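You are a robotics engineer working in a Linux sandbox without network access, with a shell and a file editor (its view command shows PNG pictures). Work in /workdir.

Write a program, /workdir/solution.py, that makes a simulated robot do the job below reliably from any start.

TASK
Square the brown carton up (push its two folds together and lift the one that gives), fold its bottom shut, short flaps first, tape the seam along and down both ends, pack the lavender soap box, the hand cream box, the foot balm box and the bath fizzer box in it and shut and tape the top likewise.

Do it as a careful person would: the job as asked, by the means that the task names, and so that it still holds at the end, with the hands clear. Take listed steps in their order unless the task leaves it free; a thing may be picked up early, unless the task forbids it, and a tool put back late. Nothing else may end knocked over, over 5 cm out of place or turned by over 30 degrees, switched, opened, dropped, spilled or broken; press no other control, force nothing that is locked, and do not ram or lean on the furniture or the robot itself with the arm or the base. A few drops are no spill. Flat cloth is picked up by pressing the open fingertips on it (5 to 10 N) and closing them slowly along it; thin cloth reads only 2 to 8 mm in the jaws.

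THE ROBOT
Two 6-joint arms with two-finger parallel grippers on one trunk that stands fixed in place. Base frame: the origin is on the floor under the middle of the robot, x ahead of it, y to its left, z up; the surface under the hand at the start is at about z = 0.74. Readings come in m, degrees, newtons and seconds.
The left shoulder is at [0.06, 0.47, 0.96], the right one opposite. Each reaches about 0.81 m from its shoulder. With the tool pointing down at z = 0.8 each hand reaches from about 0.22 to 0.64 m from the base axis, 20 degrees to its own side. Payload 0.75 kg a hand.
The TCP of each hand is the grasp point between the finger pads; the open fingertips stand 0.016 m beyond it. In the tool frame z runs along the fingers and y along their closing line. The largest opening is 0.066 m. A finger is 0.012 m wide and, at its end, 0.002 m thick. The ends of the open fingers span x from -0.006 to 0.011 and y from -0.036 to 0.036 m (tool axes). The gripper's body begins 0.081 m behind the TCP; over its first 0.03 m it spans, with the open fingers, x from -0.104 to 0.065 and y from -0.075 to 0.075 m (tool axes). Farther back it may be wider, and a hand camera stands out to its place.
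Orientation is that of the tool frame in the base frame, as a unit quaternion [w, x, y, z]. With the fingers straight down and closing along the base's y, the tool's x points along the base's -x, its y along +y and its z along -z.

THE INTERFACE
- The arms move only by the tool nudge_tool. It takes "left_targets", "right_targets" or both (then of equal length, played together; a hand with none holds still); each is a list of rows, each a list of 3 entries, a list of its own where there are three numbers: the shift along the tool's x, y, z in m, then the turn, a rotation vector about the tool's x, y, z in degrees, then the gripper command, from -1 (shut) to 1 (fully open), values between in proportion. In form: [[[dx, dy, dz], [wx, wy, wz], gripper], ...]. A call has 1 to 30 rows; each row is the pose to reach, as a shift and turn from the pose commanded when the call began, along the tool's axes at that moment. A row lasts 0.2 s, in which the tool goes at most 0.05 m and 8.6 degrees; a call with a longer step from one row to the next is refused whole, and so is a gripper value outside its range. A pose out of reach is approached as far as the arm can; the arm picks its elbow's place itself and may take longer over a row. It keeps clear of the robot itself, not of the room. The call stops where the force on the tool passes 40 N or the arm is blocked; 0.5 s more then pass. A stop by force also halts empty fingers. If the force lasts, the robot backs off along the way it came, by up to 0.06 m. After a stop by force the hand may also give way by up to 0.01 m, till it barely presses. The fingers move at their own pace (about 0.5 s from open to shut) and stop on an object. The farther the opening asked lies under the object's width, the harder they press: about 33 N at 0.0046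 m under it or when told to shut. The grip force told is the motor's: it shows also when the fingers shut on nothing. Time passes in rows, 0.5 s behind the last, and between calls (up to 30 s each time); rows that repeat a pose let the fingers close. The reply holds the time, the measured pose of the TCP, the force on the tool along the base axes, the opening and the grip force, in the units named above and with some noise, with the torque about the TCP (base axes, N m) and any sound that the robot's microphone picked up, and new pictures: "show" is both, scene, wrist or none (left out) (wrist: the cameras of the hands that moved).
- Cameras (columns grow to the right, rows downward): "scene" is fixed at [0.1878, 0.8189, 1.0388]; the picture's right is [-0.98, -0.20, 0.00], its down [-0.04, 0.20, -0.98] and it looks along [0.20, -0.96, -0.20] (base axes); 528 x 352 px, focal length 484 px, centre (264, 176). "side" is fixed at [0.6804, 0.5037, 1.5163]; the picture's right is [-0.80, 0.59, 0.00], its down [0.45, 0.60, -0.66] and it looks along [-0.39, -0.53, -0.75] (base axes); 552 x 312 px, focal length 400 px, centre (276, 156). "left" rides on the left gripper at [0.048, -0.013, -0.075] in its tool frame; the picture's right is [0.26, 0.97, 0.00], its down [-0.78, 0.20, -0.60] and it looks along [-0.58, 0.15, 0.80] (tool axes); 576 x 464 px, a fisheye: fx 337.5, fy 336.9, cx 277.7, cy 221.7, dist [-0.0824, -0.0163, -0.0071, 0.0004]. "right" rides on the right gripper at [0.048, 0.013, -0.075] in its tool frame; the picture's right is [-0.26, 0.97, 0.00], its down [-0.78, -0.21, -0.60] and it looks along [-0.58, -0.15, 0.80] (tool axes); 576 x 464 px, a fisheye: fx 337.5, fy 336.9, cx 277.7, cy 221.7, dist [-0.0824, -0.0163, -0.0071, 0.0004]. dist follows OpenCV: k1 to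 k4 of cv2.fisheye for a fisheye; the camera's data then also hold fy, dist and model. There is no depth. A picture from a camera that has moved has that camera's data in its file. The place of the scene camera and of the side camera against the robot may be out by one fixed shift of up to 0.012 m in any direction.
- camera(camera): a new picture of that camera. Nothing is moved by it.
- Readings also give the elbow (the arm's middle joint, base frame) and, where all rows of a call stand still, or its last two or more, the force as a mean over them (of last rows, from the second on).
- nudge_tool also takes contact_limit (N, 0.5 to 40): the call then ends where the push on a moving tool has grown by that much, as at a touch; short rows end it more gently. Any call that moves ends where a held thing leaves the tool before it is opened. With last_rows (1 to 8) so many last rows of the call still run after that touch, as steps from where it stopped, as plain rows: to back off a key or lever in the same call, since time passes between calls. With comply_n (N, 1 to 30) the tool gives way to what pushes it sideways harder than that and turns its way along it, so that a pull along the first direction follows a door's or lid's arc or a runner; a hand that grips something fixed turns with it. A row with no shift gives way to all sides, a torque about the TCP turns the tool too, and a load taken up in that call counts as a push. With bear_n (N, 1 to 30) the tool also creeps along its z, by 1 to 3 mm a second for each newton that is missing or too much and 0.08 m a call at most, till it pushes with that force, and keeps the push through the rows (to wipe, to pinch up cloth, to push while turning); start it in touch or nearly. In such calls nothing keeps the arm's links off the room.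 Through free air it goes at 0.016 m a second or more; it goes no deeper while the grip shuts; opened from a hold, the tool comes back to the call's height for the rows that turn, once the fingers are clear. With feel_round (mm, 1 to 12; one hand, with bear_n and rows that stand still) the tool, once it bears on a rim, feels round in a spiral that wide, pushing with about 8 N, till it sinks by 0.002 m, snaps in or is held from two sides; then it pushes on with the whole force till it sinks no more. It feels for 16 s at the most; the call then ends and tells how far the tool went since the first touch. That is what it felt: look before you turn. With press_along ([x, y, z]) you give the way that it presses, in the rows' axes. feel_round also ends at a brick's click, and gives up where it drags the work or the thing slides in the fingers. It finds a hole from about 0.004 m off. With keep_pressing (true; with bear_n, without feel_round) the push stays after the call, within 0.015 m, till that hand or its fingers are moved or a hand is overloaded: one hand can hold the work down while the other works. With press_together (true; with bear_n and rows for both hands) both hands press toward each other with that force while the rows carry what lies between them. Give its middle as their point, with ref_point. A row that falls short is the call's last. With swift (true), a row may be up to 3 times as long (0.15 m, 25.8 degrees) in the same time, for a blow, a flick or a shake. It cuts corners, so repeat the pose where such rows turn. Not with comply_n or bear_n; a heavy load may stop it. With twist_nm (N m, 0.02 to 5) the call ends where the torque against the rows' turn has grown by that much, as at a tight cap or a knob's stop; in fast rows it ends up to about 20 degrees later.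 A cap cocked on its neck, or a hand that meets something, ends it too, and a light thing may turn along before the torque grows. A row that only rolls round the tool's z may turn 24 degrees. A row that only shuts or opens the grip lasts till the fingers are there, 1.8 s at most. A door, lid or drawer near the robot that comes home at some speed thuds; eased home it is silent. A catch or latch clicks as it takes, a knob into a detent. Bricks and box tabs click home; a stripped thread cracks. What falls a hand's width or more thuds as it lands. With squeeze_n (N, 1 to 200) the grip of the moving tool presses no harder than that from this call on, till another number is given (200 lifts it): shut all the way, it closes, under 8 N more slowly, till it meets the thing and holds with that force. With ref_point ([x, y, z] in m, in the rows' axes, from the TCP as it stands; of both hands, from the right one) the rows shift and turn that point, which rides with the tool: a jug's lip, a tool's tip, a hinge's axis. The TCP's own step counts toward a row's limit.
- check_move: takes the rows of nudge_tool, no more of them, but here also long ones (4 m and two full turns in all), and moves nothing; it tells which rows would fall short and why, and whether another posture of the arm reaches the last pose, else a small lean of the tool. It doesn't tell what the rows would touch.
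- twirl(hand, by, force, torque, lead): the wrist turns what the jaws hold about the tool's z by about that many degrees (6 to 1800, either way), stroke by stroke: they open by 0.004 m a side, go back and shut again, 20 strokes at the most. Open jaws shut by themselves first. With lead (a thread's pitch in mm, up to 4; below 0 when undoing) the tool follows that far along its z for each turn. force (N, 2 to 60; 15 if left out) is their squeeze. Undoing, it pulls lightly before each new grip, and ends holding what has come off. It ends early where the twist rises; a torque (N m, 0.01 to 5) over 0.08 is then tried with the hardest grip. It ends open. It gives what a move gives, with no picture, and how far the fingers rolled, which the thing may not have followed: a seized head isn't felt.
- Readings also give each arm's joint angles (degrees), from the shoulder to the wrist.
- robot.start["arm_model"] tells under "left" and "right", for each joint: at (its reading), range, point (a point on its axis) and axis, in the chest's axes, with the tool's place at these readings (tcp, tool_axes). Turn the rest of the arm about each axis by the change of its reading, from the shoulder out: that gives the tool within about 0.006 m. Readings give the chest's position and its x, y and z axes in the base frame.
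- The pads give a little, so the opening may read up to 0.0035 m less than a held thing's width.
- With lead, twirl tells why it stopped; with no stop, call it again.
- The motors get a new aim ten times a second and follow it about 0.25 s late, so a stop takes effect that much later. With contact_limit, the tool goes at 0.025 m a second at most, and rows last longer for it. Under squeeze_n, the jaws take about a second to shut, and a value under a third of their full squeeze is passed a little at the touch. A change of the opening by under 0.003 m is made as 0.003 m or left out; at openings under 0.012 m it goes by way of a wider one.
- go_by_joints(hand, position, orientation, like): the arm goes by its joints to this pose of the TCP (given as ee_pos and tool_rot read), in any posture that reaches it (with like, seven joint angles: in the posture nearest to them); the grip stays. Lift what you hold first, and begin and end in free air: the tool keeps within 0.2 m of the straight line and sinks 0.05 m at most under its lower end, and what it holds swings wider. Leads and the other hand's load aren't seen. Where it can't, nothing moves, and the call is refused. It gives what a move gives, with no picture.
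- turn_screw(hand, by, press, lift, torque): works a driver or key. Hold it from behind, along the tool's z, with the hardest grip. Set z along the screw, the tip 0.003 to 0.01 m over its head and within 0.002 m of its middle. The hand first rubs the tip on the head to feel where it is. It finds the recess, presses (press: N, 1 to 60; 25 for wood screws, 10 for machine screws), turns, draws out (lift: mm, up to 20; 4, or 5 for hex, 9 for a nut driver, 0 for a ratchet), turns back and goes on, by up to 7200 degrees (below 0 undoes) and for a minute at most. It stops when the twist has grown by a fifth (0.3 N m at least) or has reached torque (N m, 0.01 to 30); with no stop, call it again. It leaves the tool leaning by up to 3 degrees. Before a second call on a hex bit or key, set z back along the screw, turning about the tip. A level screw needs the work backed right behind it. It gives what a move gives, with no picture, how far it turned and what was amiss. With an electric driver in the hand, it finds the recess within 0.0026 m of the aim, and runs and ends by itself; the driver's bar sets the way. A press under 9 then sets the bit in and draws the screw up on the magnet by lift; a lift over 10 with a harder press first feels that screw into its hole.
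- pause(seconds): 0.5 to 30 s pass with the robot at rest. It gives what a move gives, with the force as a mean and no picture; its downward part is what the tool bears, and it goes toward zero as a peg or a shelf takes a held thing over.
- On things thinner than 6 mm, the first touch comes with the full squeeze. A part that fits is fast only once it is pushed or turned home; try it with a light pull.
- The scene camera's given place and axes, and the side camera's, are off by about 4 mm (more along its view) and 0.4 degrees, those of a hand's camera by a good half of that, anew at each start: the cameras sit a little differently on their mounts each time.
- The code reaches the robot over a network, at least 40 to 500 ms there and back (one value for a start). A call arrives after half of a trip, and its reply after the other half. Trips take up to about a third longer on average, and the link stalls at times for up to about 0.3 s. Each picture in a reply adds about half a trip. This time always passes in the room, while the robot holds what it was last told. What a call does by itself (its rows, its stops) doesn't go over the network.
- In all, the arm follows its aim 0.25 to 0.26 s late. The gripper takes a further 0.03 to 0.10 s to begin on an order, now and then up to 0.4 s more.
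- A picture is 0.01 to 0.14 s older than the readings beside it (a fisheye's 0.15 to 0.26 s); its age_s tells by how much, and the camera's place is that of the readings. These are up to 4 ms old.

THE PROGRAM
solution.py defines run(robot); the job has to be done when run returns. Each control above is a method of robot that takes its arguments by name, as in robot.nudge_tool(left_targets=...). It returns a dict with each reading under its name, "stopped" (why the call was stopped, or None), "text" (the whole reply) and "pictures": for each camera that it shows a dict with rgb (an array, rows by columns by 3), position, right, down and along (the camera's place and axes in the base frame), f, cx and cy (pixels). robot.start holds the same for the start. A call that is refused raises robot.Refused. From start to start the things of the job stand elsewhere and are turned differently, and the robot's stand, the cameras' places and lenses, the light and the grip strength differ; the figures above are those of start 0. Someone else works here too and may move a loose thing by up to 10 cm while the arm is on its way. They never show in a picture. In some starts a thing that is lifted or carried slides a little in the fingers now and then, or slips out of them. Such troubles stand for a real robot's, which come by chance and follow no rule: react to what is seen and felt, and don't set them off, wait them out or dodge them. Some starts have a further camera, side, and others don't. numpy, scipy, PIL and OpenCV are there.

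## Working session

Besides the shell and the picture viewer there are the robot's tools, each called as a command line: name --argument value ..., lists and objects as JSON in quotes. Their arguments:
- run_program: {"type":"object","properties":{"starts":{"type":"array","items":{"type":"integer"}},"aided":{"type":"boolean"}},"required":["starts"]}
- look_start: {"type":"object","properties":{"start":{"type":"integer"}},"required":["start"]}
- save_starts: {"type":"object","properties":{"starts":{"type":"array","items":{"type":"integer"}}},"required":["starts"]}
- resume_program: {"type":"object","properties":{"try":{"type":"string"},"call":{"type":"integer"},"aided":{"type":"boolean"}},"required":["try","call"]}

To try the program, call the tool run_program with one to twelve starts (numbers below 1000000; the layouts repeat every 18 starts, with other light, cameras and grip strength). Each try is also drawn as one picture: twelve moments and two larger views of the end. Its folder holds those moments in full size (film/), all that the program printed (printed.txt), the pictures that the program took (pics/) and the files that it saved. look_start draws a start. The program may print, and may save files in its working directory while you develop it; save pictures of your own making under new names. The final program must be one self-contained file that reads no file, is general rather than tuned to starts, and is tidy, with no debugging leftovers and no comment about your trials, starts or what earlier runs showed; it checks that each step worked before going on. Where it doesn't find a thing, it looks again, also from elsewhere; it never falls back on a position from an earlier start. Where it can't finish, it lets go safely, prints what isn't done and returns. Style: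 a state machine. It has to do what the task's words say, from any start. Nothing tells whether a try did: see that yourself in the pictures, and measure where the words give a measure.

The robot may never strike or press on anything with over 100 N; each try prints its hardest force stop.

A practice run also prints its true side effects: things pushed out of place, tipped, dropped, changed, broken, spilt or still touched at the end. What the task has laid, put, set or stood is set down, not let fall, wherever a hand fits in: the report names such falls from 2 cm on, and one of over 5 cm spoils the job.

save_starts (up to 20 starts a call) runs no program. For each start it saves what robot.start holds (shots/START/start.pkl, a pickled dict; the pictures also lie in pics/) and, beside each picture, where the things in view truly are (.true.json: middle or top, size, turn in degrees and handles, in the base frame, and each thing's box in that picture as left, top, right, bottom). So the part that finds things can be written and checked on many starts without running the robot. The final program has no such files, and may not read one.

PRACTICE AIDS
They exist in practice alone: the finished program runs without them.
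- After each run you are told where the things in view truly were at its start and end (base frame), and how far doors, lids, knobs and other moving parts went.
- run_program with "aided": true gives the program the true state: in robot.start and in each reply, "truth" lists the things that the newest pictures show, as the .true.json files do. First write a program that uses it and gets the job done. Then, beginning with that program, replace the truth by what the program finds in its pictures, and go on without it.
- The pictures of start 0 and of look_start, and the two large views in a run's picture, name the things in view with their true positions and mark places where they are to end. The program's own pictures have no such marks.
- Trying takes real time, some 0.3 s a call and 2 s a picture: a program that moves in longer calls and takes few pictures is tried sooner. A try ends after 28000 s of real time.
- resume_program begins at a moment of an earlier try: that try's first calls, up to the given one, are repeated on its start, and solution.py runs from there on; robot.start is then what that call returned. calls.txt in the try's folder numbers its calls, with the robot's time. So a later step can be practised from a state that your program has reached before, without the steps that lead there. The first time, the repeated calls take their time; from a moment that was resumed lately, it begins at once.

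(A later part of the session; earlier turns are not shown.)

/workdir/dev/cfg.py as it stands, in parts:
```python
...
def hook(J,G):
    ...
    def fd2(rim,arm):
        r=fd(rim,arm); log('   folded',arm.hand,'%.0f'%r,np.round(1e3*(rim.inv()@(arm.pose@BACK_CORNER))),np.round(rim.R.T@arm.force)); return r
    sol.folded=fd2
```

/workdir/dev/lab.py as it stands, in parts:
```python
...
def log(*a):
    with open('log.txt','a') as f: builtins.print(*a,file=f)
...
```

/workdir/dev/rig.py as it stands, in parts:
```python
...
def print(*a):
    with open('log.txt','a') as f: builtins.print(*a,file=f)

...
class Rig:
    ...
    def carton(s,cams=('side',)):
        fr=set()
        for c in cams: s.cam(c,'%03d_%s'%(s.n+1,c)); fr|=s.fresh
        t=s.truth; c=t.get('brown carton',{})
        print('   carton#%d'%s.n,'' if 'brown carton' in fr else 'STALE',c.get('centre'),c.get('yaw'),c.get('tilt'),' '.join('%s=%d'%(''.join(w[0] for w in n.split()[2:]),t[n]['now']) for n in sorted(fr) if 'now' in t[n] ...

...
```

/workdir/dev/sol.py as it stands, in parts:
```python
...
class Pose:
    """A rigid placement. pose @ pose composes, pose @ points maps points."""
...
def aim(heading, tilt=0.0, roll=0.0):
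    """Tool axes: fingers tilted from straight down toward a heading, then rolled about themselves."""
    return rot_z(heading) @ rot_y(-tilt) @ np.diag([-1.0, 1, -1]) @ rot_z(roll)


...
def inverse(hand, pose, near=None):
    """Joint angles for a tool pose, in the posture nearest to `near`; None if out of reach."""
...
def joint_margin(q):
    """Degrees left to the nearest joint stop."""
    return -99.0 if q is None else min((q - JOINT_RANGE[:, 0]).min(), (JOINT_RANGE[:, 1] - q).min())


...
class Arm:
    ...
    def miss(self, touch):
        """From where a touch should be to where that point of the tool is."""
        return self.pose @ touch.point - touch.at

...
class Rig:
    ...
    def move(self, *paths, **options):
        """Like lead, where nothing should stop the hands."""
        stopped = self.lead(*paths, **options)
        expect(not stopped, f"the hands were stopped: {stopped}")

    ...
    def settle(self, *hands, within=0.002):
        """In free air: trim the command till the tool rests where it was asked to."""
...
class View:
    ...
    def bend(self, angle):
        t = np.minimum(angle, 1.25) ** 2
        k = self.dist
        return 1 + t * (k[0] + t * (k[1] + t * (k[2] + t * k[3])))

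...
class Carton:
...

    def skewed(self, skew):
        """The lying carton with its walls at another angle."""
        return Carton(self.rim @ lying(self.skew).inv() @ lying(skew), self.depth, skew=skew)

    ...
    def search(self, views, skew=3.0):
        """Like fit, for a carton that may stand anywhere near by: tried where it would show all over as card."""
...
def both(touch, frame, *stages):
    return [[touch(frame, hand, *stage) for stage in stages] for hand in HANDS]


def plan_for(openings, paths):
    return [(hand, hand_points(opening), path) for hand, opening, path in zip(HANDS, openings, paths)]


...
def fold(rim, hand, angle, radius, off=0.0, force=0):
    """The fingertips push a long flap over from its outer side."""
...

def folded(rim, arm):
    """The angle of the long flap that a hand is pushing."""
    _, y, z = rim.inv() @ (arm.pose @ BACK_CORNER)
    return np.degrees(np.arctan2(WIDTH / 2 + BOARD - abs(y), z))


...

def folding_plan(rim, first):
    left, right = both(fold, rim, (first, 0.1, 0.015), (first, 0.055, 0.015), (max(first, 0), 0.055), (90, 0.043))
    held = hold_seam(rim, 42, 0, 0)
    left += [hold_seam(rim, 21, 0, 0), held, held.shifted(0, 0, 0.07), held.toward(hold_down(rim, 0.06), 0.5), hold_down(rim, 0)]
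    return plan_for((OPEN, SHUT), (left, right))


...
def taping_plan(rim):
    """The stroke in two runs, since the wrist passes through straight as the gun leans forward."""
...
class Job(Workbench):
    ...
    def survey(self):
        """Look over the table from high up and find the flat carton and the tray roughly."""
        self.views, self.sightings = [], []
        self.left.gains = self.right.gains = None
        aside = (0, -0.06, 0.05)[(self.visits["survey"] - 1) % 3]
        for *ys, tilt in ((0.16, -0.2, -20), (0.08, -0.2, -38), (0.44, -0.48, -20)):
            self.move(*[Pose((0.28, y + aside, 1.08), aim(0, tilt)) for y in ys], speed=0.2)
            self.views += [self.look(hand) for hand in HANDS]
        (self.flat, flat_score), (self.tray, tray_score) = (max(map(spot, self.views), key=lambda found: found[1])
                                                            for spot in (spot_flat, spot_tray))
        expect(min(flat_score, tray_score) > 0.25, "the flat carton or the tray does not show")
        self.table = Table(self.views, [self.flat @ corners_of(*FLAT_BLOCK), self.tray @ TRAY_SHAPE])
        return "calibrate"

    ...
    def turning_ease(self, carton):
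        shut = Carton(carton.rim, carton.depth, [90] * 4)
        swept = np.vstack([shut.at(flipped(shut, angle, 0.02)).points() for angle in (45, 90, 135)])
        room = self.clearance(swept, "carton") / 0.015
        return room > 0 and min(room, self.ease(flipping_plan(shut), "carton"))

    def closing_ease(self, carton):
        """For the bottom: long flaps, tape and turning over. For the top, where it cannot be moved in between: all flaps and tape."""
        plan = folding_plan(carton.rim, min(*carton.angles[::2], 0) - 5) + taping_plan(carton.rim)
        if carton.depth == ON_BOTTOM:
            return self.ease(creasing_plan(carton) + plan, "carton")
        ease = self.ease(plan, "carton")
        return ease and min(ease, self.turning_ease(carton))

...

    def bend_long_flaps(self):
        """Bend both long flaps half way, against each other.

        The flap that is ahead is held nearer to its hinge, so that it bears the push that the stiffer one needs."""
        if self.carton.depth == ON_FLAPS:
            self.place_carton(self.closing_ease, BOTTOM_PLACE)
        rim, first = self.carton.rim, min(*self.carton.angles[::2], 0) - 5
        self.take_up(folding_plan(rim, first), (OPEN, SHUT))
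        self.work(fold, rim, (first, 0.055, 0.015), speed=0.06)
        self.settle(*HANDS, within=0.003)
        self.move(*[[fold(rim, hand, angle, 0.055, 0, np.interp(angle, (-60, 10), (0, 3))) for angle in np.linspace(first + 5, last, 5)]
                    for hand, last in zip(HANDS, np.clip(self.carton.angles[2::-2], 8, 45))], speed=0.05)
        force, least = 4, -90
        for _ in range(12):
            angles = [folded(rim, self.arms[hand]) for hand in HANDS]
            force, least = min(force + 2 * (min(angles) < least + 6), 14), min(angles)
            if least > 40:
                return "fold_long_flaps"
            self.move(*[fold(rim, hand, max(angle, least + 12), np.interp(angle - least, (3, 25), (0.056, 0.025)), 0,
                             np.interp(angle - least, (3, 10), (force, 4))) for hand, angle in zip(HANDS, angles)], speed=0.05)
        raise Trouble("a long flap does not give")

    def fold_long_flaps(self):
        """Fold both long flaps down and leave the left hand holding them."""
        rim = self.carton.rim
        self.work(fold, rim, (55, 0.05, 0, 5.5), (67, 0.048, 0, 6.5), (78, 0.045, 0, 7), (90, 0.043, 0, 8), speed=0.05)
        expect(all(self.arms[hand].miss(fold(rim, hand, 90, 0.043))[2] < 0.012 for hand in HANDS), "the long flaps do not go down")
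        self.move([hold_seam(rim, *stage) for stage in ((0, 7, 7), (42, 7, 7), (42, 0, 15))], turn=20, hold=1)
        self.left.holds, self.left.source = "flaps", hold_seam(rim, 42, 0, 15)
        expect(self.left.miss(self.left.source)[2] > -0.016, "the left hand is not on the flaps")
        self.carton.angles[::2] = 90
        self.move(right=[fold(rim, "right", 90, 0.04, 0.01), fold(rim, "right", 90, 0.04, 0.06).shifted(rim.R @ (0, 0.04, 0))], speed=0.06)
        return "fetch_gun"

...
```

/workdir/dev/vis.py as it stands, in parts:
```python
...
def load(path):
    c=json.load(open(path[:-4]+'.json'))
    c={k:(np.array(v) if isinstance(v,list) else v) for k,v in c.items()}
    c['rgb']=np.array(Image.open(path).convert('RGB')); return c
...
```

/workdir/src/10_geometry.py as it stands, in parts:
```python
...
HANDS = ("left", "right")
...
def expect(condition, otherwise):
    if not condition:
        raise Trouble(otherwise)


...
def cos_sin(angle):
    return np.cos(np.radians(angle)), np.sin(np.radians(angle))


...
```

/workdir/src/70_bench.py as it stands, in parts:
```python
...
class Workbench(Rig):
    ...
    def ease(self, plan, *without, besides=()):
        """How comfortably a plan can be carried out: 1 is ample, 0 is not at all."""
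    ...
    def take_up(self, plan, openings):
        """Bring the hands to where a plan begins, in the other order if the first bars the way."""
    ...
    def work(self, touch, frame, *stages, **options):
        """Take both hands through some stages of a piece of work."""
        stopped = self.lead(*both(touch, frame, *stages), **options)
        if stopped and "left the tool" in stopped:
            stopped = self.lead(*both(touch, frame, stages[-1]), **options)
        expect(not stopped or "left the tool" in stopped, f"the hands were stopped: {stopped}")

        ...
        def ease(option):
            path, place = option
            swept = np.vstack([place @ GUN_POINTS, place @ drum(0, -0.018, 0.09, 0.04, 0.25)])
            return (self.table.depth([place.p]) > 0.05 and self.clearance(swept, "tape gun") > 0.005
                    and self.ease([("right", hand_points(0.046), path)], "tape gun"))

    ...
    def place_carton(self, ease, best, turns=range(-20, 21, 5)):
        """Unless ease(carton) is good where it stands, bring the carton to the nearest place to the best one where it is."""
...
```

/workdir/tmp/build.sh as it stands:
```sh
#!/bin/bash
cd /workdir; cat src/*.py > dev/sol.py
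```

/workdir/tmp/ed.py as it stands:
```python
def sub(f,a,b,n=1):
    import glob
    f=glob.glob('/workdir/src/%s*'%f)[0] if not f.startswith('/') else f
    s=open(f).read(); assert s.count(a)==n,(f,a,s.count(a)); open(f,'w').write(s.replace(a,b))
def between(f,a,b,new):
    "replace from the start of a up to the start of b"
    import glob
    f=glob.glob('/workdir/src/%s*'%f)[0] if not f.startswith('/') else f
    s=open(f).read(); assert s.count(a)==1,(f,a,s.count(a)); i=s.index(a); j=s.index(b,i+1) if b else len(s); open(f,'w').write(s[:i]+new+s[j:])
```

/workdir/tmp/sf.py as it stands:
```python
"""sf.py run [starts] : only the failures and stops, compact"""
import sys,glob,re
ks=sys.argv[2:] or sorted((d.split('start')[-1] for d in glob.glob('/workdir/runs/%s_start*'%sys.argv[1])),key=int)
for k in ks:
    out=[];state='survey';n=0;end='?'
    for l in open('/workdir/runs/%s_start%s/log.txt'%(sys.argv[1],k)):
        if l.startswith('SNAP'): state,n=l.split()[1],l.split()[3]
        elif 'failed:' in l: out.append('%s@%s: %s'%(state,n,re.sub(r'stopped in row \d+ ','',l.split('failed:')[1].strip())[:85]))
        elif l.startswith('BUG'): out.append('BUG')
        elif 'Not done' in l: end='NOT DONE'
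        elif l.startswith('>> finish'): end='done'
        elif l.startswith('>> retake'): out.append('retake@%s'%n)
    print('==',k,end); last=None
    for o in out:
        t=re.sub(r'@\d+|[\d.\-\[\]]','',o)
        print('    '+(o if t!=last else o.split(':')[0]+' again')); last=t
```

```bash
cd /workdir; python3 tmp/sf.py 107; for k in 50 44 41; do echo == $k; grep -h "folded\|>> bend\|failed\|box#" runs/107_start$k/log.txt | awk '/>> bend/{f=1} f' | head -$([ $k = 50 ] && echo 60 || echo 20) | tr -s ' ' | cut -c1-150 | paste -sd' ' | sed 's/ folded left/\n L/g; s/folded right/R/g; s/>>/\n>>/g; s/box#/\n box#/g'; done
```

```text
== 37 done
    survey@0: the left hand cannot reach [0.28 0.08 1.08]
    survey@15 again
== 41 done
    survey@0: the left hand cannot reach [0.28 0.08 1.08]
    survey@15 again
== 44 done
    survey@0: the left hand cannot reach [0.28 0.08 1.08]
    survey@15 again
== 45 done
    survey@0: the left hand cannot reach [0.28 0.08 1.08]
    survey@15 again
== 47 done
    survey@0: the left hand cannot reach [0.28 0.08 1.08]
    survey@15 again
== 48 done
    survey@0: the left hand cannot reach [0.28 0.08 1.08]
    survey@15 again
== 49 done
    survey@0: the left hand cannot reach [0.28 0.08 1.08]
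    survey@15 again
== 50 NOT DONE
    survey@0: the left hand cannot reach [0.28 0.08 1.08]
    survey@15 again
    fold_long_flaps@306: the left hand is not on the flaps
    fold_long_flaps@361 again
    fold_long_flaps@416 again
    fold_long_flaps@474 again
== 51 done
    survey@0: the left hand cannot reach [0.28 0.08 1.08]
    survey@15 again
== 52 done
    survey@0: the left hand cannot reach [0.28 0.08 1.08]
    survey@15 again
== 50

>> bend long flaps 
 L 5 [ 61. -70. 46.] [ 5. -7. 0.]  R 7 [36. 67. 49.] [5. 8. 1.] 
 L 10 [ 56. -66. 44.] [ 7. -11. 1.]  R 14 [35. 61. 48.] [ 5. 10. 2.] 
 L 17 [ 56. -61. 42.] [ 7. -11. 1.]  R 22 [35. 56. 45.] [ 4. 10. 3.] 
 L 21 [ 54. -59. 37.] [ 6. -12. 2.]  R 30 [35. 50. 41.] [4. 9. 3.] 
 L 28 [ 52. -55. 34.] [ 6. -14. 2.]  R 35 [34. 48. 36.] [1. 8. 5.] 
 L 37 [ 50. -53. 27.] [ 7. -15. 3.]  R 42 [34. 45. 32.] [ 5. 13. 3.] 
 L 70 [ 81. -10. 24.] [ 8. -6. -1.]  R 56 [48. 24. 33.] [ 4. 4. -0.]  
 box#305 [ 0.395 -0.19 0.861] yaw -7.0 up [-0.003 0.002 -1. ] rms 1.3 bbf=6 btf=-1 bw=92 fbf=32 ftf=1 lbf=91 ltf=0 lw=87 rbf=102 rw=87 
>> failed: the left hand is not on the flaps  
 box#311 [ 0.392 -0.206 0.865] yaw -4.9 up [-0.003 -0.062 -0.998] rms 1.4 bbf=6 btf=0 bw=92 fbf=53 ftf=5 lbf=91 ltf=0 lw=87 rbf=102 rw=87  
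 box#319 [ 0.388 -0.204 0.861] yaw -1.2 up [-0.002 0.002 -1. ] rms 1.3 bbf=6 btf=0 bw=92 fbf=28 ftf=1 lbf=91 ltf=0 lw=87 rbf=102 rw=87  
 box#330 [ 0.388 -0.204 0.861] yaw -1.2 up [-0.002 0.002 -1. ] rms 1.3 bbf=6 btf=0 bw=92 fbf=28 ftf=1 lbf=91 ltf=0 lw=87 rbf=102 rw=87 
>> bend long flaps 
 L 12 [ 65. -63. 50.] [ 6. -5. -1.]  R 30 [38. 48. 44.] [4. 5. 0.] 
 L 29 [ 68. -49. 44.] [ 5. -7. 0.]  R 35 [37. 51. 32.] [-2. -0. 7.] 
 L 41 [ 54. -46. 33.] [ 6. -11. 2.]  R 44 [34. 42. 33.] [5. 8. 2.]  
 box#360 [ 0.412 -0.151 0.862] yaw -12.9 up [-0.002 -0.008 -1. ] rms 1.4 bbf=15 btf=1 bw=92 fbf=63 ftf=5 lbf=91 ltf=0 lw=87 rbf=102 rw=87 
>> failed: the left hand is not on the flaps  
 box#366 [ 0.396 -0.215 0.861] yaw -8.5 up [-0.002 0.002 -1. ] rms 1.3 bbf=6 btf=0 bw=92 fbf=73 ftf=2 lbf=98 ltf=0 lw=87 rbf=102 rw=87  
 box#374 [ 0.396 -0.221 0.861] yaw -8.0 up [-0.002 0.002 -1. ] rms 1.4 bbf=6 btf=0 bw=92 fbf=41 ftf=1 lbf=91 ltf=0 lw=87 rbf=102 rw=87  
 box#385 [ 0.397 -0.219 0.861] yaw -8.9 up [ 0.002 -0.002 -1. ] rms 1.4 bbf=5 btf=0 bw=92 fbf=41 ftf=1 lbf=91 lw=87 rbf=102 rtf=0 rw=87 
>> bend long flaps 
 L 13 [ 67. -63. 46.] [ 6. -6. -2.]  R 45 [40. 30. 44.] [3. 5. 1.] 
 L 37 [ 72. -43. 40.] [ 7. -6. -1.]  R 51 [41. 43. 25.] [-5. -4. 5.] 
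 L 54 [ 56. -31. 31.] [ 7. -9. 0.]  R 53 [41. 37. 27.] [5. 5. 2.]  
 box#415 [ 0.404 -0.176 0.873] yaw -12.4 up [-0.011 -0.228 -0.974] rms 1.9 bbf=6 btf=1 bw=92 fbf=65 ftf=4 lbf=91 ltf=0 lw=87 rbf=102 rtf=0 rw=87 
>> failed: the left hand is not on the flaps  
 box#421 [ 0.397 -0.222 0.861] yaw -12.0 up [ 0.001 -0.004 -1. ] rms 1.3 bbf=6 btf=0 bw=92 fbf=73 lbf=100 ltf=0 lw=87 rbf=101 rtf=0 rw=87  
 box#429 [ 0.398 -0.23 0.861] yaw -11.5 up [ 0.001 -0.003 -1. ] rms 1.4 bbf=6 btf=0 bw=92 fbf=44 lbf=91 ltf=0 lw=87 rbf=101 rtf=0 rw=87  
 box#446 [ 0.401 -0.223 0.861] yaw -14.2 up [-0.003 0.001 -1. ] rms 1.3 bbf=5 btf=0 bw=92 fbf=44 ftf=2 lbf=91 ltf=0 lw=87 rbf=101 rw=87 
>> bend long flaps 
 L 14 [ 68. -62. 47.] [ 6. -6. -1.]  R 46 [41. 29. 43.] [3. 5. 0.] 
 L 40 [ 72. -41. 40.] [ 7. -5. -2.]  R 53 [42. 43. 23.] [-3. -3. 6.] 
 L 61 [ 65. -20. 29.] [ 7. -6. -0.]  R 57 [44. 34. 26.] [3. 4. 2.]  
 box#473 [ 0.397 -0.19 0.861] yaw -12.1 up [ 0.002 -0.003 -1. ] rms 1.4 bbf=6 btf=0 bw=92 fbf=56 lbf=91 ltf=0 lw=87 rbf=101 rtf=0 rw=87 
>> failed: the left hand is not on the flaps  
 box#479 [ 0.394 -0.218 0.861] yaw -9.0 up [ 0.002 -0.003 -1. ] rms 1.3 bbf=6 btf=0 bw=92 fbf=73 lbf=99 ltf=0 lw=87 rbf=101 rtf=0 rw=87  
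 box#522 [ 0.428 -0.382 0.861] yaw -56.3 up [-0.001 0.003 -1. ] rms 1.2 bbf=5 bw=92 fbf=43 ftf=3 lbf=91 ltf=0 lw=87 rbf=101 rtf=0 rw=87
== 44

>> bend long flaps 
 L 6 [ 59. -68. 55.] [ 6. -8. -0.]  R 9 [36. 65. 57.] [3. 7. 1.] 
 L 12 [ 56. -62. 54.] [ 5. -9. 1.]  R 17 [34. 57. 55.] [ 4. 10. 1.] 
 L 20 [ 58. -55. 52.] [ 5. -10. 2.]  R 23 [33. 52. 50.] [ 2. 10. 2.] 
 L 28 [ 57. -48. 49.] [ 4. -9. 3.]  R 31 [32. 45. 48.] [ 3. 10. 1.] 
 L 36 [ 57. -41. 44.] [ 4. -8. 4.]  R 39 [32. 39. 43.] [3. 8. 3.] 
 L 47 [ 54. -33. 38.] [ 6. -12. 0.]  R 46 [31. 32. 41.] [ 1. 12. 2.]  
 box#374 [ 0.395 -0.08 0.861] yaw -13.5 up [-0.003 0.001 -1. ] rms 1.3 bbf=50 btf=1 bw=92 fbf=44 ftf=0 lbf=92 ltf=0 lw=87 rbf=100 rw=87  
 box#381 [ 0.39 -0.086 0.863] yaw -13.7 up [ 0.027 -0.005 -1. ] rms 1.3 bbf=90 btf=-2 bw=92 fbf=90 ftf=4 lbf=92 ltf=0 lw=87 rbf=100 rw=87  
 box#471 [ 0.394 -0.081 0.861] yaw -12.7 up [-0.001 -0.002 -1. ] rms 1.5 bbf=90 btf=0 bw=92 fbf=90 lbf=92 ltf=0 lw=87 rbf=100 rw=87  
 box#498 [ 0.394 -0.081 0.861] yaw -12.8 up [-0.003 0.002 -1. ] rms 1.5 bbf=90 btf=0 bw=92 fbf=90 ftf=0 lbf=92 ltf=0 lw=87 rbf=100 rw=87  
 box#508 [ 0.394 -0.081 0.861] yaw -12.8 up [-0.003 0.002 -1. ] rms 1.5 bbf=90 btf=0 bw=92 fbf=90 ftf=0 lbf=92 ltf=0 lw=87 rbf=100 rw=87  
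 box#533 [ 0.384 -0.08 0.792] yaw 170.2 up [-0.001 -0. 1. ] rms 1.3 bbf=90 btf=0 bw=92 fbf=90 ftf=0 ltf=0 lw=87 rtf=0 rw=87  
 box#565 [0.375 0.043 0.792] yaw -172.3 up [-0.001 -0.001 1. ] rms 1.2 bbf=90 btf=-80 bw=92 ftf=-80 lbf=91 ltf=0 lw=87 rtf=0 rw=87
== 41

>> bend long flaps 
 L 6 [ 61. -68. 54.] [ 6. -8. 0.]  R 7 [34. 67. 54.] [4. 8. 1.] 
 L 13 [ 58. -62. 52.] [ 7. -11. 1.]  R 16 [32. 58. 53.] [3. 9. 0.] 
 L 19 [ 56. -56. 51.] [ 6. -10. 2.]  R 22 [31. 53. 51.] [ 4. 10. 3.] 
 L 26 [ 57. -50. 48.] [ 4. -9. 4.]  R 29 [31. 47. 48.] [4. 9. 4.] 
 L 33 [ 57. -44. 45.] [ 5. -9. 4.]  R 36 [31. 41. 45.] [3. 8. 3.] 
 L 43 [ 57. -39. 37.] [ 5. -10. 4.]  R 44 [32. 32. 43.] [ 3. 11. 1.]  
 box#347 [ 0.4 -0.074 0.861] yaw -13.8 up [ 0. 0. -1.] rms 1.3 bbf=48 btf=3 bw=92 fbf=41 ftf=0 lbf=98 ltf=0 lw=87 rbf=100 rtf=0 rw=87  
 box#354 [ 0.398 -0.082 0.861] yaw -13.9 up [ 0. -0.002 -1. ] rms 1.3 bbf=90 btf=-2 bw=92 fbf=90 ftf=6 lbf=97 ltf=0 lw=87 rbf=100 rtf=0 rw=87  
 box#452 [ 0.399 -0.078 0.861] yaw -13.6 up [ 0.001 -0.002 -1. ] rms 1.1 bbf=90 btf=0 bw=92 fbf=90 lbf=94 ltf=0 lw=87 rbf=100 rtf=0 rw=87  
 box#478 [ 0.399 -0.078 0.861] yaw -13.8 up [-0.002 0.001 -1. ] rms 1.1 bbf=90 btf=0 bw=92 fbf=90 ftf=2 lbf=94 ltf=0 lw=87 rbf=100 rw=87  
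 box#488 [ 0.4 -0.078 0.861] yaw -13.6 up [ 0.001 -0.002 -1. ] rms 1.1 bbf=90 btf=0 bw=92 fbf=90 lbf=94 ltf=0 lw=87 rbf=100 rtf=0 rw=87  
 box#512 [ 0.404 -0.083 0.792] yaw 168.4 up [0. 0. 1.] rms 1.2 bbf=90 btf=0 bw=92 fbf=90 ftf=1 lbf=92 ltf=0 lw=87 rbf=99 rtf=0 rw=87  
 box#555 [ 0.305 -0.015 0.792] yaw -171.0 up [-0.001 0.003 1. ] rms 1.3 btf=-79 bw=92 fbf=90 ftf=-78 lbf=92 ltf=0 lw=87 rbf=98 rtf=0 rw=87
```

```bash
cd /workdir && for k in 37 41 44 45 47 48 49 51 52; do echo -n "== $k"; grep -h "folded\|>> bend\|>> fold long\|box#" runs/107_start$k/log.txt | awk '/>> bend/{f=1;printf "\n"} />> fold long/{f=0} f&&/folded/{gsub(/[][]/," "); printf "%s%s(z%d) ", substr($2,1,1),$3,$6} f&&/box#/{match($0,/b[bt]f=[-0-9]+ (btf=[-0-9]+)?/); a=substr($0,RSTART,RLENGTH); match($0,/f[bt]f=[-0-9]+ (ftf=[-0-9]+)?/); printf "%s %s", a, substr($0,RSTART,RLENGTH)}'; echo; done; python3 - <<'E'
import sys; sys.path.insert(0,'/workdir/dev'); sys.dont_write_bytecode=True
from sol import *
for tilt in (-20,-38):
  for x,z in ((.28,1.08),(.25,1.06),(.24,1.08)):
    print(tilt,x,z,[(y,round(joint_margin(inverse('left',Pose((x,y,z),aim(0,tilt)),None)))) for y in (.02,.05,.08,.1,.13,.16,.44,.5)],[(y,round(joint_margin(inverse('right',Pose((x,y,z),aim(0,tilt)),None)))) for y in (-.15,-.26,-.54)])
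E
```

```text
== 37
l5(z55) r7(z58) l12(z53) r15(z57) l16(z50) r21(z53) l22(z48) r26(z50) l30(z45) r32(z47) l38(z41) r40(z43) l49(z34) r47(z40) bbf=52 btf=1 fbf=49 ftf=0
l8(z56) r10(z57) l21(z53) r22(z55) l34(z47) r34(z49) l46(z39) r44(z49) btf=49  ftf=42 
== 41
l6(z54) r7(z54) l13(z52) r16(z53) l19(z51) r22(z51) l26(z48) r29(z48) l33(z45) r36(z45) l43(z37) r44(z43) bbf=48 btf=3 fbf=41 ftf=0
l11(z56) r8(z54) l25(z55) r21(z51) l36(z48) r33(z46) l48(z40) r45(z46) btf=48  fbf=90 ftf=46
== 44
l6(z55) r9(z57) l12(z54) r17(z55) l20(z52) r23(z50) l28(z49) r31(z48) l36(z44) r39(z43) l47(z38) r46(z41) bbf=50 btf=1 fbf=44 ftf=0
l10(z58) r9(z57) l24(z54) r21(z54) l34(z49) r32(z49) l45(z41) r44(z48) bbf=90 btf=48 ftf=41 
== 45
l5(z55) r8(z54) l11(z54) r15(z53) l20(z52) r22(z50) l26(z49) r31(z46) l35(z44) r38(z43) l43(z37) r47(z40) bbf=50 btf=4 fbf=43 ftf=0
l11(z58) r7(z54) l23(z56) r20(z52) l35(z50) r32(z46) l45(z43) r46(z45) bbf=90 btf=42 ftf=49 
== 47
l6(z49) r7(z50) l12(z48) r17(z48) l18(z46) r22(z44) l25(z44) r30(z41) l35(z39) r37(z38) l47(z29) r49(z34) bbf=58 btf=5 fbf=45 ftf=0
l10(z48) r6(z48) l23(z45) r18(z48) l36(z40) r31(z42) l50(z31) r46(z41) btf=54  ftf=47 
== 48
l6(z53) r8(z55) l12(z52) r17(z54) l18(z49) r23(z51) l24(z47) r29(z48) l32(z43) r35(z45) l40(z36) r43(z44) bbf=48 btf=2 fbf=39 ftf=0
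l9(z56) r8(z56) l22(z54) r21(z55) l35(z47) r33(z48) l47(z39) r44(z48) btf=50  ftf=41 
== 49
l5(z55) r8(z56) l11(z55) r15(z54) l15(z51) r21(z52) l22(z48) r25(z49) l29(z46) r32(z46) l37(z42) r40(z41) l47(z38) r47(z40) bbf=49 btf=1 fbf=48 ftf=0
l11(z56) r9(z54) l24(z52) r22(z52) l35(z46) r34(z46) l48(z38) r46(z45) bbf=90 btf=52 fbf=90 ftf=43
== 51
l6(z55) r7(z56) l12(z53) r16(z54) l18(z49) r22(z51) l23(z47) r27(z49) l32(z43) r34(z46) l44(z36) r44(z43) bbf=49 btf=2 fbf=44 ftf=0
l11(z56) r7(z56) l22(z51) r20(z55) l35(z45) r31(z49) l46(z38) r42(z49) bbf=90 btf=49 fbf=90 ftf=41
== 52
l5(z55) r7(z55) l10(z54) r15(z54) l18(z53) r21(z49) l26(z49) r28(z47) l34(z45) r37(z43) l44(z36) r45(z42) bbf=52 btf=4 fbf=42 ftf=0
l11(z57) r9(z56) l24(z53) r24(z52) l37(z46) r37(z46) l50(z43) r48(z45) bbf=90 btf=53 ftf=48 
-20 0.28 1.08 [(0.02, -99), (0.05, 5), (0.08, 11), (0.1, 13), (0.13, 16), (0.16, 17), (0.44, 16), (0.5, 16)] [(-0.15, 17), (-0.26, 19), (-0.54, 16)]
-20 0.25 1.06 [(0.02, 10), (0.05, 16), (0.08, 19), (0.1, 21), (0.13, 22), (0.16, 23), (0.44, 19), (0.5, 19)] [(-0.15, 23), (-0.26, 24), (-0.54, 20)]
-20 0.24 1.08 [(0.02, 5), (0.05, 12), (0.08, 16), (0.1, 18), (0.13, 19), (0.16, 20), (0.44, 15), (0.5, 15)] [(-0.15, 20), (-0.26, 20), (-0.54, 16)]
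-38 0.28 1.08 [(0.02, -99), (0.05, -99), (0.08, 0), (0.1, 2), (0.13, 4), (0.16, 6), (0.44, 3), (0.5, 3)] [(-0.15, 5), (-0.26, 6), (-0.54, 3)]
-38 0.25 1.06 [(0.02, -99), (0.05, 6), (0.08, 9), (0.1, 10), (0.13, 12), (0.16, 12), (0.44, 7), (0.5, 7)] [(-0.15, 12), (-0.26, 12), (-0.54, 8)]
-38 0.24 1.08 [(0.02, -99), (0.05, 3), (0.08, 7), (0.1, 8), (0.13, 9), (0.16, 10), (0.44, 4), (0.5, 4)] [(-0.15, 10), (-0.26, 9), (-0.54, 4)]
```

```bash
cd /workdir/tmp && cat > e1.py <<'E'
from ed import *
between('80_', '''        aside = (0, -0.06''', '''            self.views += [self.look''', '''        aside = (0, 0.05, -0.025)[(self.visits["survey"] - 1) % 3]
        for x, *ys, tilt in ((0.28, 0.16, -0.2, -20), (0.255, 0.11, -0.2, -38), (0.28, 0.44, -0.48, -20)):
            self.move(*[Pose((x, y + aside, 1.08), aim(0, tilt)) for y in ys], speed=0.2)
''')
between('80_', '''    def bend_long_flaps(self):''', '''        expect(all(self.arms[hand].miss(fold(rim, hand, 90, 0.043))''', '''    def bend_long_flaps(self):
        """Break in the creases of the upright long flaps, one at a time, while the other hand braces the carton."""
        if self.carton.depth == ON_FLAPS:
            self.place_carton(self.closing_ease, BOTTOM_PLACE)
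        rim, first = self.carton.rim, self.carton.outermost()
        self.take_up(folding_plan(rim, first), (OPEN, SHUT))
        for hand, k in zip(HANDS, (2, 0)):
            if first > -30 and self.carton.angles[k] < 22:
                touch = partial(bend, hand)
                self.work(touch, rim, (first, 0.015), speed=0.08)
                self.settle(*HANDS, within=0.003)
                self.work(touch, rim, (3, 0, 2), (20, 0, 4), (40, 0, 5), (62, 0, 6), speed=0.05)
                expect(folded(rim, self.arms[hand]) > 40, "a long flap does not give")
                self.work(touch, rim, (40, 0.003), (20, 0.008), (first, 0.015), speed=0.08)
                self.carton.angles[k] = 35
        return "fold_long_flaps"

    def fold_long_flaps(self):
        """Fold both long flaps over and leave the left hand holding them down."""
        rim, first = self.carton.rim, self.carton.outermost()
        self.work(fold, rim, (first, 0.055, 0.015), speed=0.06)
        self.settle(*HANDS, within=0.003)
        self.work(fold, rim, *[(angle, np.interp(angle, (35, 90), (0.055, 0.043)), 0, np.interp(angle, (-60, 35, 90), (0, 4, 8)))
                               for angle in np.linspace(first + 10, 90, 8)], speed=0.05)
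''')
sub('61_', '''def folded(rim, arm):''', '''def bend(bender, rim, hand, angle, off=0.0, force=0):
    """One hand pushes its long flap over; the other takes that push on the opposite wall."""
    if hand == bender:
        return fold(rim, hand, angle, np.interp(angle, (35, 90), (0.055, 0.043)), off, force)
    return fold(rim, hand, 0, -0.012, off, force * cos_sin(angle)[0])


def folded(rim, arm):''')
sub('60_', '''    def skewed(self, skew):''', '''    def outermost(self):
        """An angle that lies outside both long flaps."""
        return min(*self.angles[::2], 0) - 5

    def skewed(self, skew):''')
sub('80_', '''folding_plan(carton.rim, min(*carton.angles[::2], 0) - 5)''', '''folding_plan(carton.rim, carton.outermost())''')
sub('80_', '''        ease = self.ease(plan, "carton")
        return ease and min(ease, self.turning_ease(carton))''', '''        ease = self.ease(bracing_plan(carton.rim) + plan, "carton")
        return ease and min(ease, self.turning_ease(carton))''')
sub('61_', '''def folding_plan(rim, first):''', '''def bracing_plan(rim):
    return plan_for((OPEN, SHUT), both(fold, rim, (0, 0.055, 0.015), (0, -0.012, 0.015), (0, -0.012)))


def folding_plan(rim, first):''')
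E
python3 e1.py; head -20 ../src/10_geometry.py; sed -n 1,77p ../src/70_bench.py
```

```text
import re
from collections import Counter, namedtuple
from contextlib import suppress
from itertools import islice, product
from operator import itemgetter

import cv2
import numpy as np
from scipy.ndimage import map_coordinates
from scipy.optimize import least_squares, minimize
from scipy.spatial import cKDTree
from scipy.spatial.transform import Rotation

TABLE = 0.74
HANDS = ("left", "right")
OTHER = {"left": "right", "right": "left"}
RANDOM = np.random.default_rng(0)


class Trouble(Exception):


# ----------------------------------------------------------- the workbench

PARKED = {"left": Pose((0.30, 0.42, 1.06), aim(0)), "right": Pose((0.30, -0.45, 1.06), aim(0))}
LOW_THINGS = Block(Pose(), (-1, -2, 0), (2, 2, TABLE + 0.06))


class Workbench(Rig):
    """The arms with what is known of the things on the table, and the ways to find, reach and shift these."""

    def __init__(self, robot):
        super().__init__(robot)
        self.table, self.flat, self.carton, self.tray, self.gun = LOW_THINGS, None, None, None, None
        self.boxes, self.views, self.sightings = {}, [], []
        self.tray_home = self.gun_home = None

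    # Keeping clear.

    def obstacles(self, *without):
        """All that is not in a hand. Until the small things have been found, one layer stands for them."""
        if self.gun is None:
            return [STAND, self.table, LOW_THINGS]
        things = {name: [Block(place, *box_block(BOXES[name]))] for name, place in self.boxes.items()}
        things["tray"] = [Block(self.tray, *TRAY_BLOCK)]
        things["tape gun"] = [Block(self.gun, *part) for part in GUN_PARTS]
        things["carton"] = self.carton.blocks() if self.carton else [Block(self.flat, *FLAT_BLOCK)]
        without += (self.left.holds, self.right.holds)
        return [STAND, self.table] + [block for name, blocks in things.items() if name not in without for block in blocks]

    def clearance(self, points, *without):
        return min(block.distance(points) for block in self.obstacles(*without))

    def ease(self, plan, *without, besides=()):
        """How comfortably a plan can be carried out: 1 is ample, 0 is not at all."""
        tracks = []
        for hand, _, poses in plan:
            tracks.append(best_track(self.arms[hand], poses))
            if tracks[-1] is None:
                return 0.0
        blocks, least = self.obstacles(*without) + list(besides), min(1.0, *map(comfort, tracks))
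        for (hand, points, _), track in zip(plan, tracks):
            for q in track:
                least = min(least, Space(self.arms[hand], blocks, points).room(q) / 0.015)
                if least <= 0:
                    return 0.0
        return least

    def space(self, hand):
        arm = self.arms[hand]
        return Space(arm, [TABLE_TOP] + self.obstacles(), np.vstack([hand_points(arm.opening), arm.load]), self.arms[OTHER[hand]])

    def travel(self, hand, goal, alone=True):
        """Bring an arm round all obstacles into a posture. Where it works alone, an idle other arm makes way if it has to."""
        other, stopped = self.arms[OTHER[hand]], None
        for _ in range(3):
            self.anchor(hand)
            space = self.space(hand)
            route = space.route(goal)
            idle = alone and not other.holds and other.target.gap(PARKED[other.hand])[0] > 0.02
            if idle and (stopped or not route or space.crowded(goal)):
                self.go(other.hand, [PARKED[other.hand]], alone=False)
                route = self.space(hand).route(goal)
            expect(route, f"the {hand} hand finds no way to {np.round(self.arms[hand].place(goal).p, 3)}")
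            stopped = self.swing(hand, route)
            if stopped != FELL_SHORT:
                break
        expect(not stopped, f"the {hand} hand was stopped on its way: {stopped}")

    def go(self, hand, poses, opening=None, alone=True):
        """Bring a hand to the first of these poses, in a posture that reaches the others too."""
        track = best_track(self.arms[hand], poses, -0.5)
        expect(track, f"the {hand} hand cannot reach {np.round(poses[0].p, 3)}")
        if opening is not None and opening != self.arms[hand].opening:
            self.grip(hand, opening, 2)
        self.travel(hand, track[0], alone)
```

```bash
cd /workdir && sed -i 's/^from itertools import islice, product/from functools import partial\nfrom itertools import islice, product/' src/10_geometry.py && bash tmp/build.sh && cat > tmp/a56.py <<'E'
import sys,glob,pickle; sys.dont_write_bytecode=True; sys.path.insert(0,'/workdir/dev')
from lab import *
import re
for d in sorted(glob.glob('/workdir/runs/107_*')):
    t=re.search(r'SNAP fold_long_flaps call \d+ t ([\d.]+)',open(d+'/log.txt').read()).group(1)
    for f in glob.glob('/workdir/snaps/%s_*'%t):
        j,label,*_=pickle.load(open(f,'rb'))
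        if label!='fold_long_flaps': continue
        c=j.carton; plan=folding_plan(c.rim,c.outermost())+taping_plan(c.rim)
        print(d[-7:],c.rim.p,round(c.rim.yaw),'rest %.2f'%min(j.ease(plan,'carton'),j.turning_ease(c)),'brace',[round(j.ease([p],'carton'),2) for p in bracing_plan(c.rim)])
E
python3 tmp/a56.py; ls runs/053_start*/job.pkl | wc -l
```

```text
start37 [ 0.396 -0.084  0.911] 167 rest 1.00 brace [1.0, 1.0]
start41 [ 0.395 -0.082  0.911] 168 rest 1.00 brace [1.0, 1.0]
start44 [ 0.396 -0.083  0.911] 167 rest 1.00 brace [1.0, 1.0]
start45 [ 0.4   -0.082  0.911] 168 rest 1.00 brace [1.0, 1.0]
start47 [ 0.394 -0.082  0.911] 166 rest 0.97 brace [1.0, 1.0]
start48 [ 0.395 -0.081  0.911] 167 rest 1.00 brace [1.0, 1.0]
start49 [ 0.397 -0.084  0.911] 167 rest 1.00 brace [1.0, 1.0]
start50 [ 0.416 -0.131  0.911] 166 rest 0.91 brace [1.0, 1.0]
start51 [ 0.407 -0.082  0.911] 167 rest 1.00 brace [1.0, 1.0]
start52 [ 0.398 -0.083  0.911] 168 rest 1.00 brace [1.0, 1.0]
6
```

```bash
cd /workdir && grep "SNAP bend" runs/107_start50/log.txt; sed -i "s/^UNTIL=.*/UNTIL=['fetch_gun']/" dev/cfg.py; sed -i "s/np.round(rim.R.T@arm.force)); return r/np.round(rim.R.T@arm.force)); st(J); G['things'](J,'bent'); return r/" dev/cfg.py; tail -3 dev/cfg.py
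```

```text
SNAP bend_long_flaps call 273 t 579.4
SNAP bend_long_flaps call 331 t 695.5
SNAP bend_long_flaps call 386 t 808.0
SNAP bend_long_flaps call 447 t 933.6
    def fd2(rim,arm):
        r=fd(rim,arm); log('   folded',arm.hand,'%.0f'%r,np.round(1e3*(rim.inv()@(arm.pose@BACK_CORNER))),np.round(rim.R.T@arm.force)); st(J); G['things'](J,'bent'); return r
    sol.folded=fd2
```

resume_program --try "107_start50" --call 273 --aided true

```text
start 50: the program ran to its end; ended at 791 s after 106 calls; force stops 0; side effects: care tray was pushed out of place; care carton left bottom is still touched; care carton back bottom is still touched; picture: runs/108_start50/film.png
truly, at the start (base frame, m): brown carton middle [0.365, -0.209, 0.742], turned -107.0 degrees; lavender soap box middle [0.522, 0.079, 0.759], turned 95.0 degrees; brown carton inside top [0.323, -0.196, 0.813], turned -107.0 degrees; hand cream box middle [0.437, 0.078, 0.761], turned 95.0 degrees; foot balm box middle [0.516, 0.217, 0.758], turned 95.0 degrees; bath fizzer box middle [0.431, 0.218, 0.769], turned 95.0 degrees; brown carton back top flap middle [0.408, -0.368, 0.751], turned to 0.0 degrees (shut 90.0, open 0.0); brown carton front top flap middle [0.448, -0.233, 0.742], turned to 0.0 degrees (shut 90.0, open 0.0); brown carton left top flap middle [0.453, -0.203, 0.748], turned to 0.0 degrees (shut 90.0, open 0.0); brown carton back wall middle [0.325, -0.343, 0.751], turned to 178.0 degrees (shut 90.0, open 0.0); grey gift tray middle [0.477, 0.144, 0.746], turned 95.0 degrees; brown carton left wall middle [0.374, -0.18, 0.748], turned to 2.0 degrees (shut 90.0, open 0.0); brown carton back bottom flap middle [0.243, -0.318, 0.751], turned to 0.0 degrees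 (shut 90.0, open 0.0); brown carton left bottom flap middle [0.295, -0.156, 0.748], turned to 0.0 degrees (shut 90.0, open 0.0); brown carton front bottom flap middle [0.283, -0.184, 0.742], turned to 0.0 degrees (shut 90.0, open 0.0); carton leaflet middle [0.693, -0.373, 0.873], turned -106.0 degrees
truly, at the end (base frame, m): brown carton middle [0.454, -0.11, 0.89], turned 39.0 degrees; lavender soap box middle [0.49, 0.158, 0.759], turned 96.0 degrees; brown carton inside top [0.402, -0.051, 0.921], turned 39.0 degrees; hand cream box middle [0.405, 0.155, 0.761], turned 96.0 degrees; foot balm box middle [0.48, 0.296, 0.758], turned 96.0 degrees; bath fizzer box middle [0.395, 0.295, 0.769], turned 96.0 degrees; brown carton left bottom flap middle [0.354, -0.092, 0.908], turned to 103.2 degrees (shut 90.0, open 0.0); brown carton left wall middle [0.334, -0.115, 0.866], turned to 87.1 degrees (shut 90.0, open 0.0); brown carton front bottom flap middle [0.436, -0.104, 0.974], turned to 1.5 degrees (shut 90.0, open 0.0); brown carton back bottom flap middle [0.374, -0.01, 0.943], turned to 49.7 degrees (shut 90.0, open 0.0); brown carton back wall middle [0.373, 0.007, 0.866], turned to 92.9 degrees (shut 90.0, open 0.0); brown carton right bottom flap middle [0.456, -0.007, 0.924], turned to 102.0 degrees (shut 90.0, open 0.0); brown carton left top flap middle [0.352, -0.119, 0.785], turned to 3.1 degrees (shut 90.0, open 0.0); brown carton front top flap middle [0.471, -0.115, 0.805], turned to -0.8 degrees (shut 90.0, open 0.0); brown carton right wall middle [0.492, 0.012, 0.89], turned to 87.1 degrees (shut 90.0, open 0.0); brown carton back top flap middle [0.395, -0.005, 0.784], turned to 14.3 degrees (shut 90.0, open 0.0)
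truly, parts that move: brown carton back top flap turns from 90 (shut) to 0 (open) degrees: 0 at the start, -0.6 to 14.3 on the way, 14.3 at the end; brown carton front top flap turns from 90 (shut) to 0 (open) degrees: 0 at the start, -3.9 to 2.7 on the way, -0.8 at the end; brown carton left top flap turns from 90 (shut) to 0 (open) degrees: 0 at the start, -4.4 to 3.1 on the way, 3.1 at the end; brown carton back wall turns from 90 (shut) to 0 (open) degrees: 178 at the start, 45 to 178 on the way, 92.9 at the end; brown carton left wall turns from 90 (shut) to 0 (open) degrees: 2 at the start, 2 to 135 on the way, 87.1 at the end; brown carton back bottom flap turns from 90 (shut) to 0 (open) degrees: 0 at the start, -9.2 to 91.2 on the way, 49.7 at the end; brown carton left bottom flap turns from 90 (shut) to 0 (open) degrees: 0 at the start, 0 to 152.6 on the way, 103.2 at the end; brown carton front bottom flap turns from 90 (shut) to 0 (open) degrees: 0 at the start, -4.7 to 12.6 on the way, 1.5 at the end
```

```bash
cd /workdir; d=$(ls -d runs/* | tail -1); echo $d; tr -s ' ' < $d/log.txt | cut -c1-200; ls $d
```

```text
runs/108_start50
resumed bend_long_flaps 273
>> bend long flaps
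 fit#290 [ 0.417 -0.134 0.911] yaw 166.0 skew 2.4 [ 4. 113. -1. 94.] share 0.70 n 319 moved [ 2. -4.]
 folded left 58 [ 48. -37. 23.] [ 6. -13. 8.]
#296 t=642.0 l e[28. 17. 1.7] 2.7° F[-3.1 13.7 8. ] w65.9 r e[ 5.2 -10.9 -6.3] 2.4° F[-4.8 -8.6 3.6] w0.0
 box#299 [ 0.426 -0.141 0.861] yaw -18.1 up [-0.002 0.002 -1. ] rms 1.4 bbf=61 btf=0 bw=92 fbf=4 ftf=1 lbf=97 ltf=0 lw=87 rbf=102 rw=87
 est centre [ 0.417 -0.134 0.861] yaw 166.0 skew 2.4 [ 4. 113. -1. 94.]
 folded right 41 [19. 33. 46.] [ 4. 21. 24.]
#304 t=652.3 l e[ 27.7 23.6 -14.8] 4.2° F[-0.6 14.8 -3.8] w65.9 r e[ 19.9 -19.1 18.2] 3.9° F[ -9. -19.6 23.6] w0.0
 box#307 [ 0.435 -0.127 0.874] yaw -14.9 up [ 0.005 0.382 -0.924] rms 1.3 bbf=30 btf=11 bw=92 fbf=12 ftf=1 lbf=91 ltf=-4 lw=87 rbf=102 rw=87
 est centre [ 0.417 -0.134 0.861] yaw 166.0 skew 2.4 [ 4. 113. 35. 94.]
 cpu 10.0
 box#311 [ 0.414 -0.167 0.869] yaw -17.7 up [ 0. 0.122 -0.992] rms 1.4 bbf=29 btf=1 bw=92 fbf=1 ftf=1 lbf=91 ltf=0 lw=87 rbf=102 rw=87
 est centre [ 0.417 -0.134 0.861] yaw 166.0 skew 2.4 [ 35. 113. 35. 94.]
SNAP fold_long_flaps call 312 t 658.0
>> fold long flaps
 TROUBLE the left hand is not on the flaps ['step', 'fold_long_flaps', 'expect']
#316 t=669.6 l e[-0.2 -3.2 4.2] 2.8° F[-0.1 -1.7 8. ] w65.9 r e[-0.3 3.3 -0.6] 2.0° F[2.5 1. 8.3] w0.0
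>> failed: the left hand is not on the flaps
 cpu 0.1
 box#319 [ 0.446 -0.078 0.861] yaw -27.5 up [-0.003 -0.001 -1. ] rms 1.3 bbf=91 btf=5 bw=87 fbf=-4 ftf=-3 lbf=120 ltf=0 lw=92 rbf=102 rw=92
 est centre [ 0.417 -0.134 0.861] yaw 166.0 skew 2.4 [ 35. 113. 35. 94.]
SNAP draw_back call 320 t 672.1
>> draw back
 cpu 0.0
 box#327 [ 0.445 -0.083 0.861] yaw -28.2 up [-0.002 -0. -1. ] rms 0.9 bbf=50 btf=3 bw=89 fbf=-1 ftf=0 lbf=91 ltf=0 lw=90 rbf=102 rw=90
 est centre [ 0.417 -0.134 0.861] yaw 166.0 skew 2.4 [ 35. 113. 35. 94.]
SNAP look_again call 328 t 681.4
>> look again
 fit#335 [ 0.445 -0.083 0.911] yaw 151.1 skew -2.1 [ -1. 113. 53. 95.] share 0.62 n 383 moved [28. 51.]
 fit#335 [ 0.445 -0.083 0.911] yaw 151.5 skew -2.3 [-36. 1. -97. -9.] share 0.34 n 399 moved [28. 51.]
 fit#335 [ 0.444 -0.083 0.911] yaw 151.2 skew -2.5 [-2. 0. -7. 4.] share 0.61 n 406 moved [28. 51.]
 fit#335 [ 0.445 -0.083 0.911] yaw 151.6 skew -2.2 [-36. 80. -54. 82.] share 0.42 n 434 moved [28. 50.]
 fit#335 [ 0.444 -0.083 0.911] yaw 151.2 skew -2.3 [-1. 80. -7. 82.] share 0.66 n 402 moved [28. 51.]
 fit#335 [ 0.445 -0.083 0.911] yaw 151.1 skew -2.2 [59. 90. 53. 91.] share 0.59 n 390 moved [28. 51.]
 fit#335 [ 0.444 -0.083 0.911] yaw 151.1 skew -2.3 [60. 90. 79. 70.] share 0.42 n 394 moved [28. 51.]
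 cpu 17.0
 box#338 [ 0.445 -0.084 0.861] yaw -28.3 up [ 0. 0.003 -1. ] rms 0.9 bbf=50 bw=89 fbf=-1 ftf=0 lbf=91 ltf=0 lw=90 rbf=102 rtf=1 rw=90
 est centre [ 0.445 -0.083 0.861] yaw 151.1 skew -2.2 [-1. 90. 53. 93.]
 tray true [0.443, 0.222, 0.746] 96.0 est-true [ 4. 1. -6.]
 bath fizzer box [0.395, 0.295, 0.769] 96.0 [3. 1.] -1
 foot balm box [0.48, 0.296, 0.758] 96.0 [4. 1.] -1
 hand cream box [0.405, 0.155, 0.761] 96.0 [1. 1.] -1
 lavender soap box [0.49, 0.158, 0.759] 96.0 [2. 1.] -1
SNAP bend_long_flaps call 339 t 709.2
>> bend long flaps
 fit#353 [ 0.416 -0.131 0.911] yaw 166.6 skew -0.2 [ 0. 105. 52. 93.] share 0.78 n 517 moved [ 1. -1.]
 folded right 42 [21. 32. 46.] [ 4. 19. 25.]
#361 t=768.3 l e[ 28.7 25.1 -18.1] 3.8° F[-0.4 13.6 -4.1] w65.9 r e[ 18.2 -17. 18. ] 3.5° F[ -8.5 -17.2 24.9] w0.0
 box#364 [ 0.423 -0.12 0.875] yaw -9.7 up [-0.01 0.427 -0.904] rms 1.4 bbf=50 btf=10 bw=87 fbf=6 ftf=0 lbf=91 ltf=0 lw=92 rbf=102 rw=92
 est centre [ 0.416 -0.131 0.861] yaw 166.6 skew -0.2 [ 0. 105. 52. 93.]
 cpu 10.7
 box#368 [ 0.409 -0.162 0.871] yaw -11.9 up [ 0.002 0.162 -0.987] rms 1.3 bbf=50 btf=5 bw=92 fbf=1 ftf=0 lbf=91 ltf=0 lw=87 rbf=102 rw=87
 est centre [ 0.416 -0.131 0.861] yaw 166.6 skew -0.2 [ 35. 105. 52. 93.]
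SNAP fold_long_flaps call 369 t 773.7
>> fold long flaps
 cpu 0.1
 box#378 [ 0.413 -0.052 0.878] yaw 37.6 up [ 0.122 0.17 -0.978] rms 1.4 bbf=49 btf=14 bw=92 fbf=1 ftf=0 lbf=103 ltf=3 lw=87 rbf=102 rw=87
 est centre [ 0.416 -0.131 0.861] yaw 166.6 skew -0.2 [ 90. 105. 90. 93.]
SNAP fetch_gun call 379 t 791.1
calls.txt
f_290_left.png
f_290_right.png
f_335_left.png
f_335_right.png
f_353_left.png
f_353_right.png
film
film.png
fit_290.pkl
fit_335.pkl
fit_353.pkl
log.txt
pics
printed.txt
rec.txt
solution.py
v_297_bent.png
v_305_bent.png
v_309_bend_long_flaps.png
v_317_fold_long_flaps.png
v_325_draw_back.png
v_336_look_again.png
v_362_bent.png
v_366_bend_long_flaps.png
v_376_fold_long_flaps.png
```

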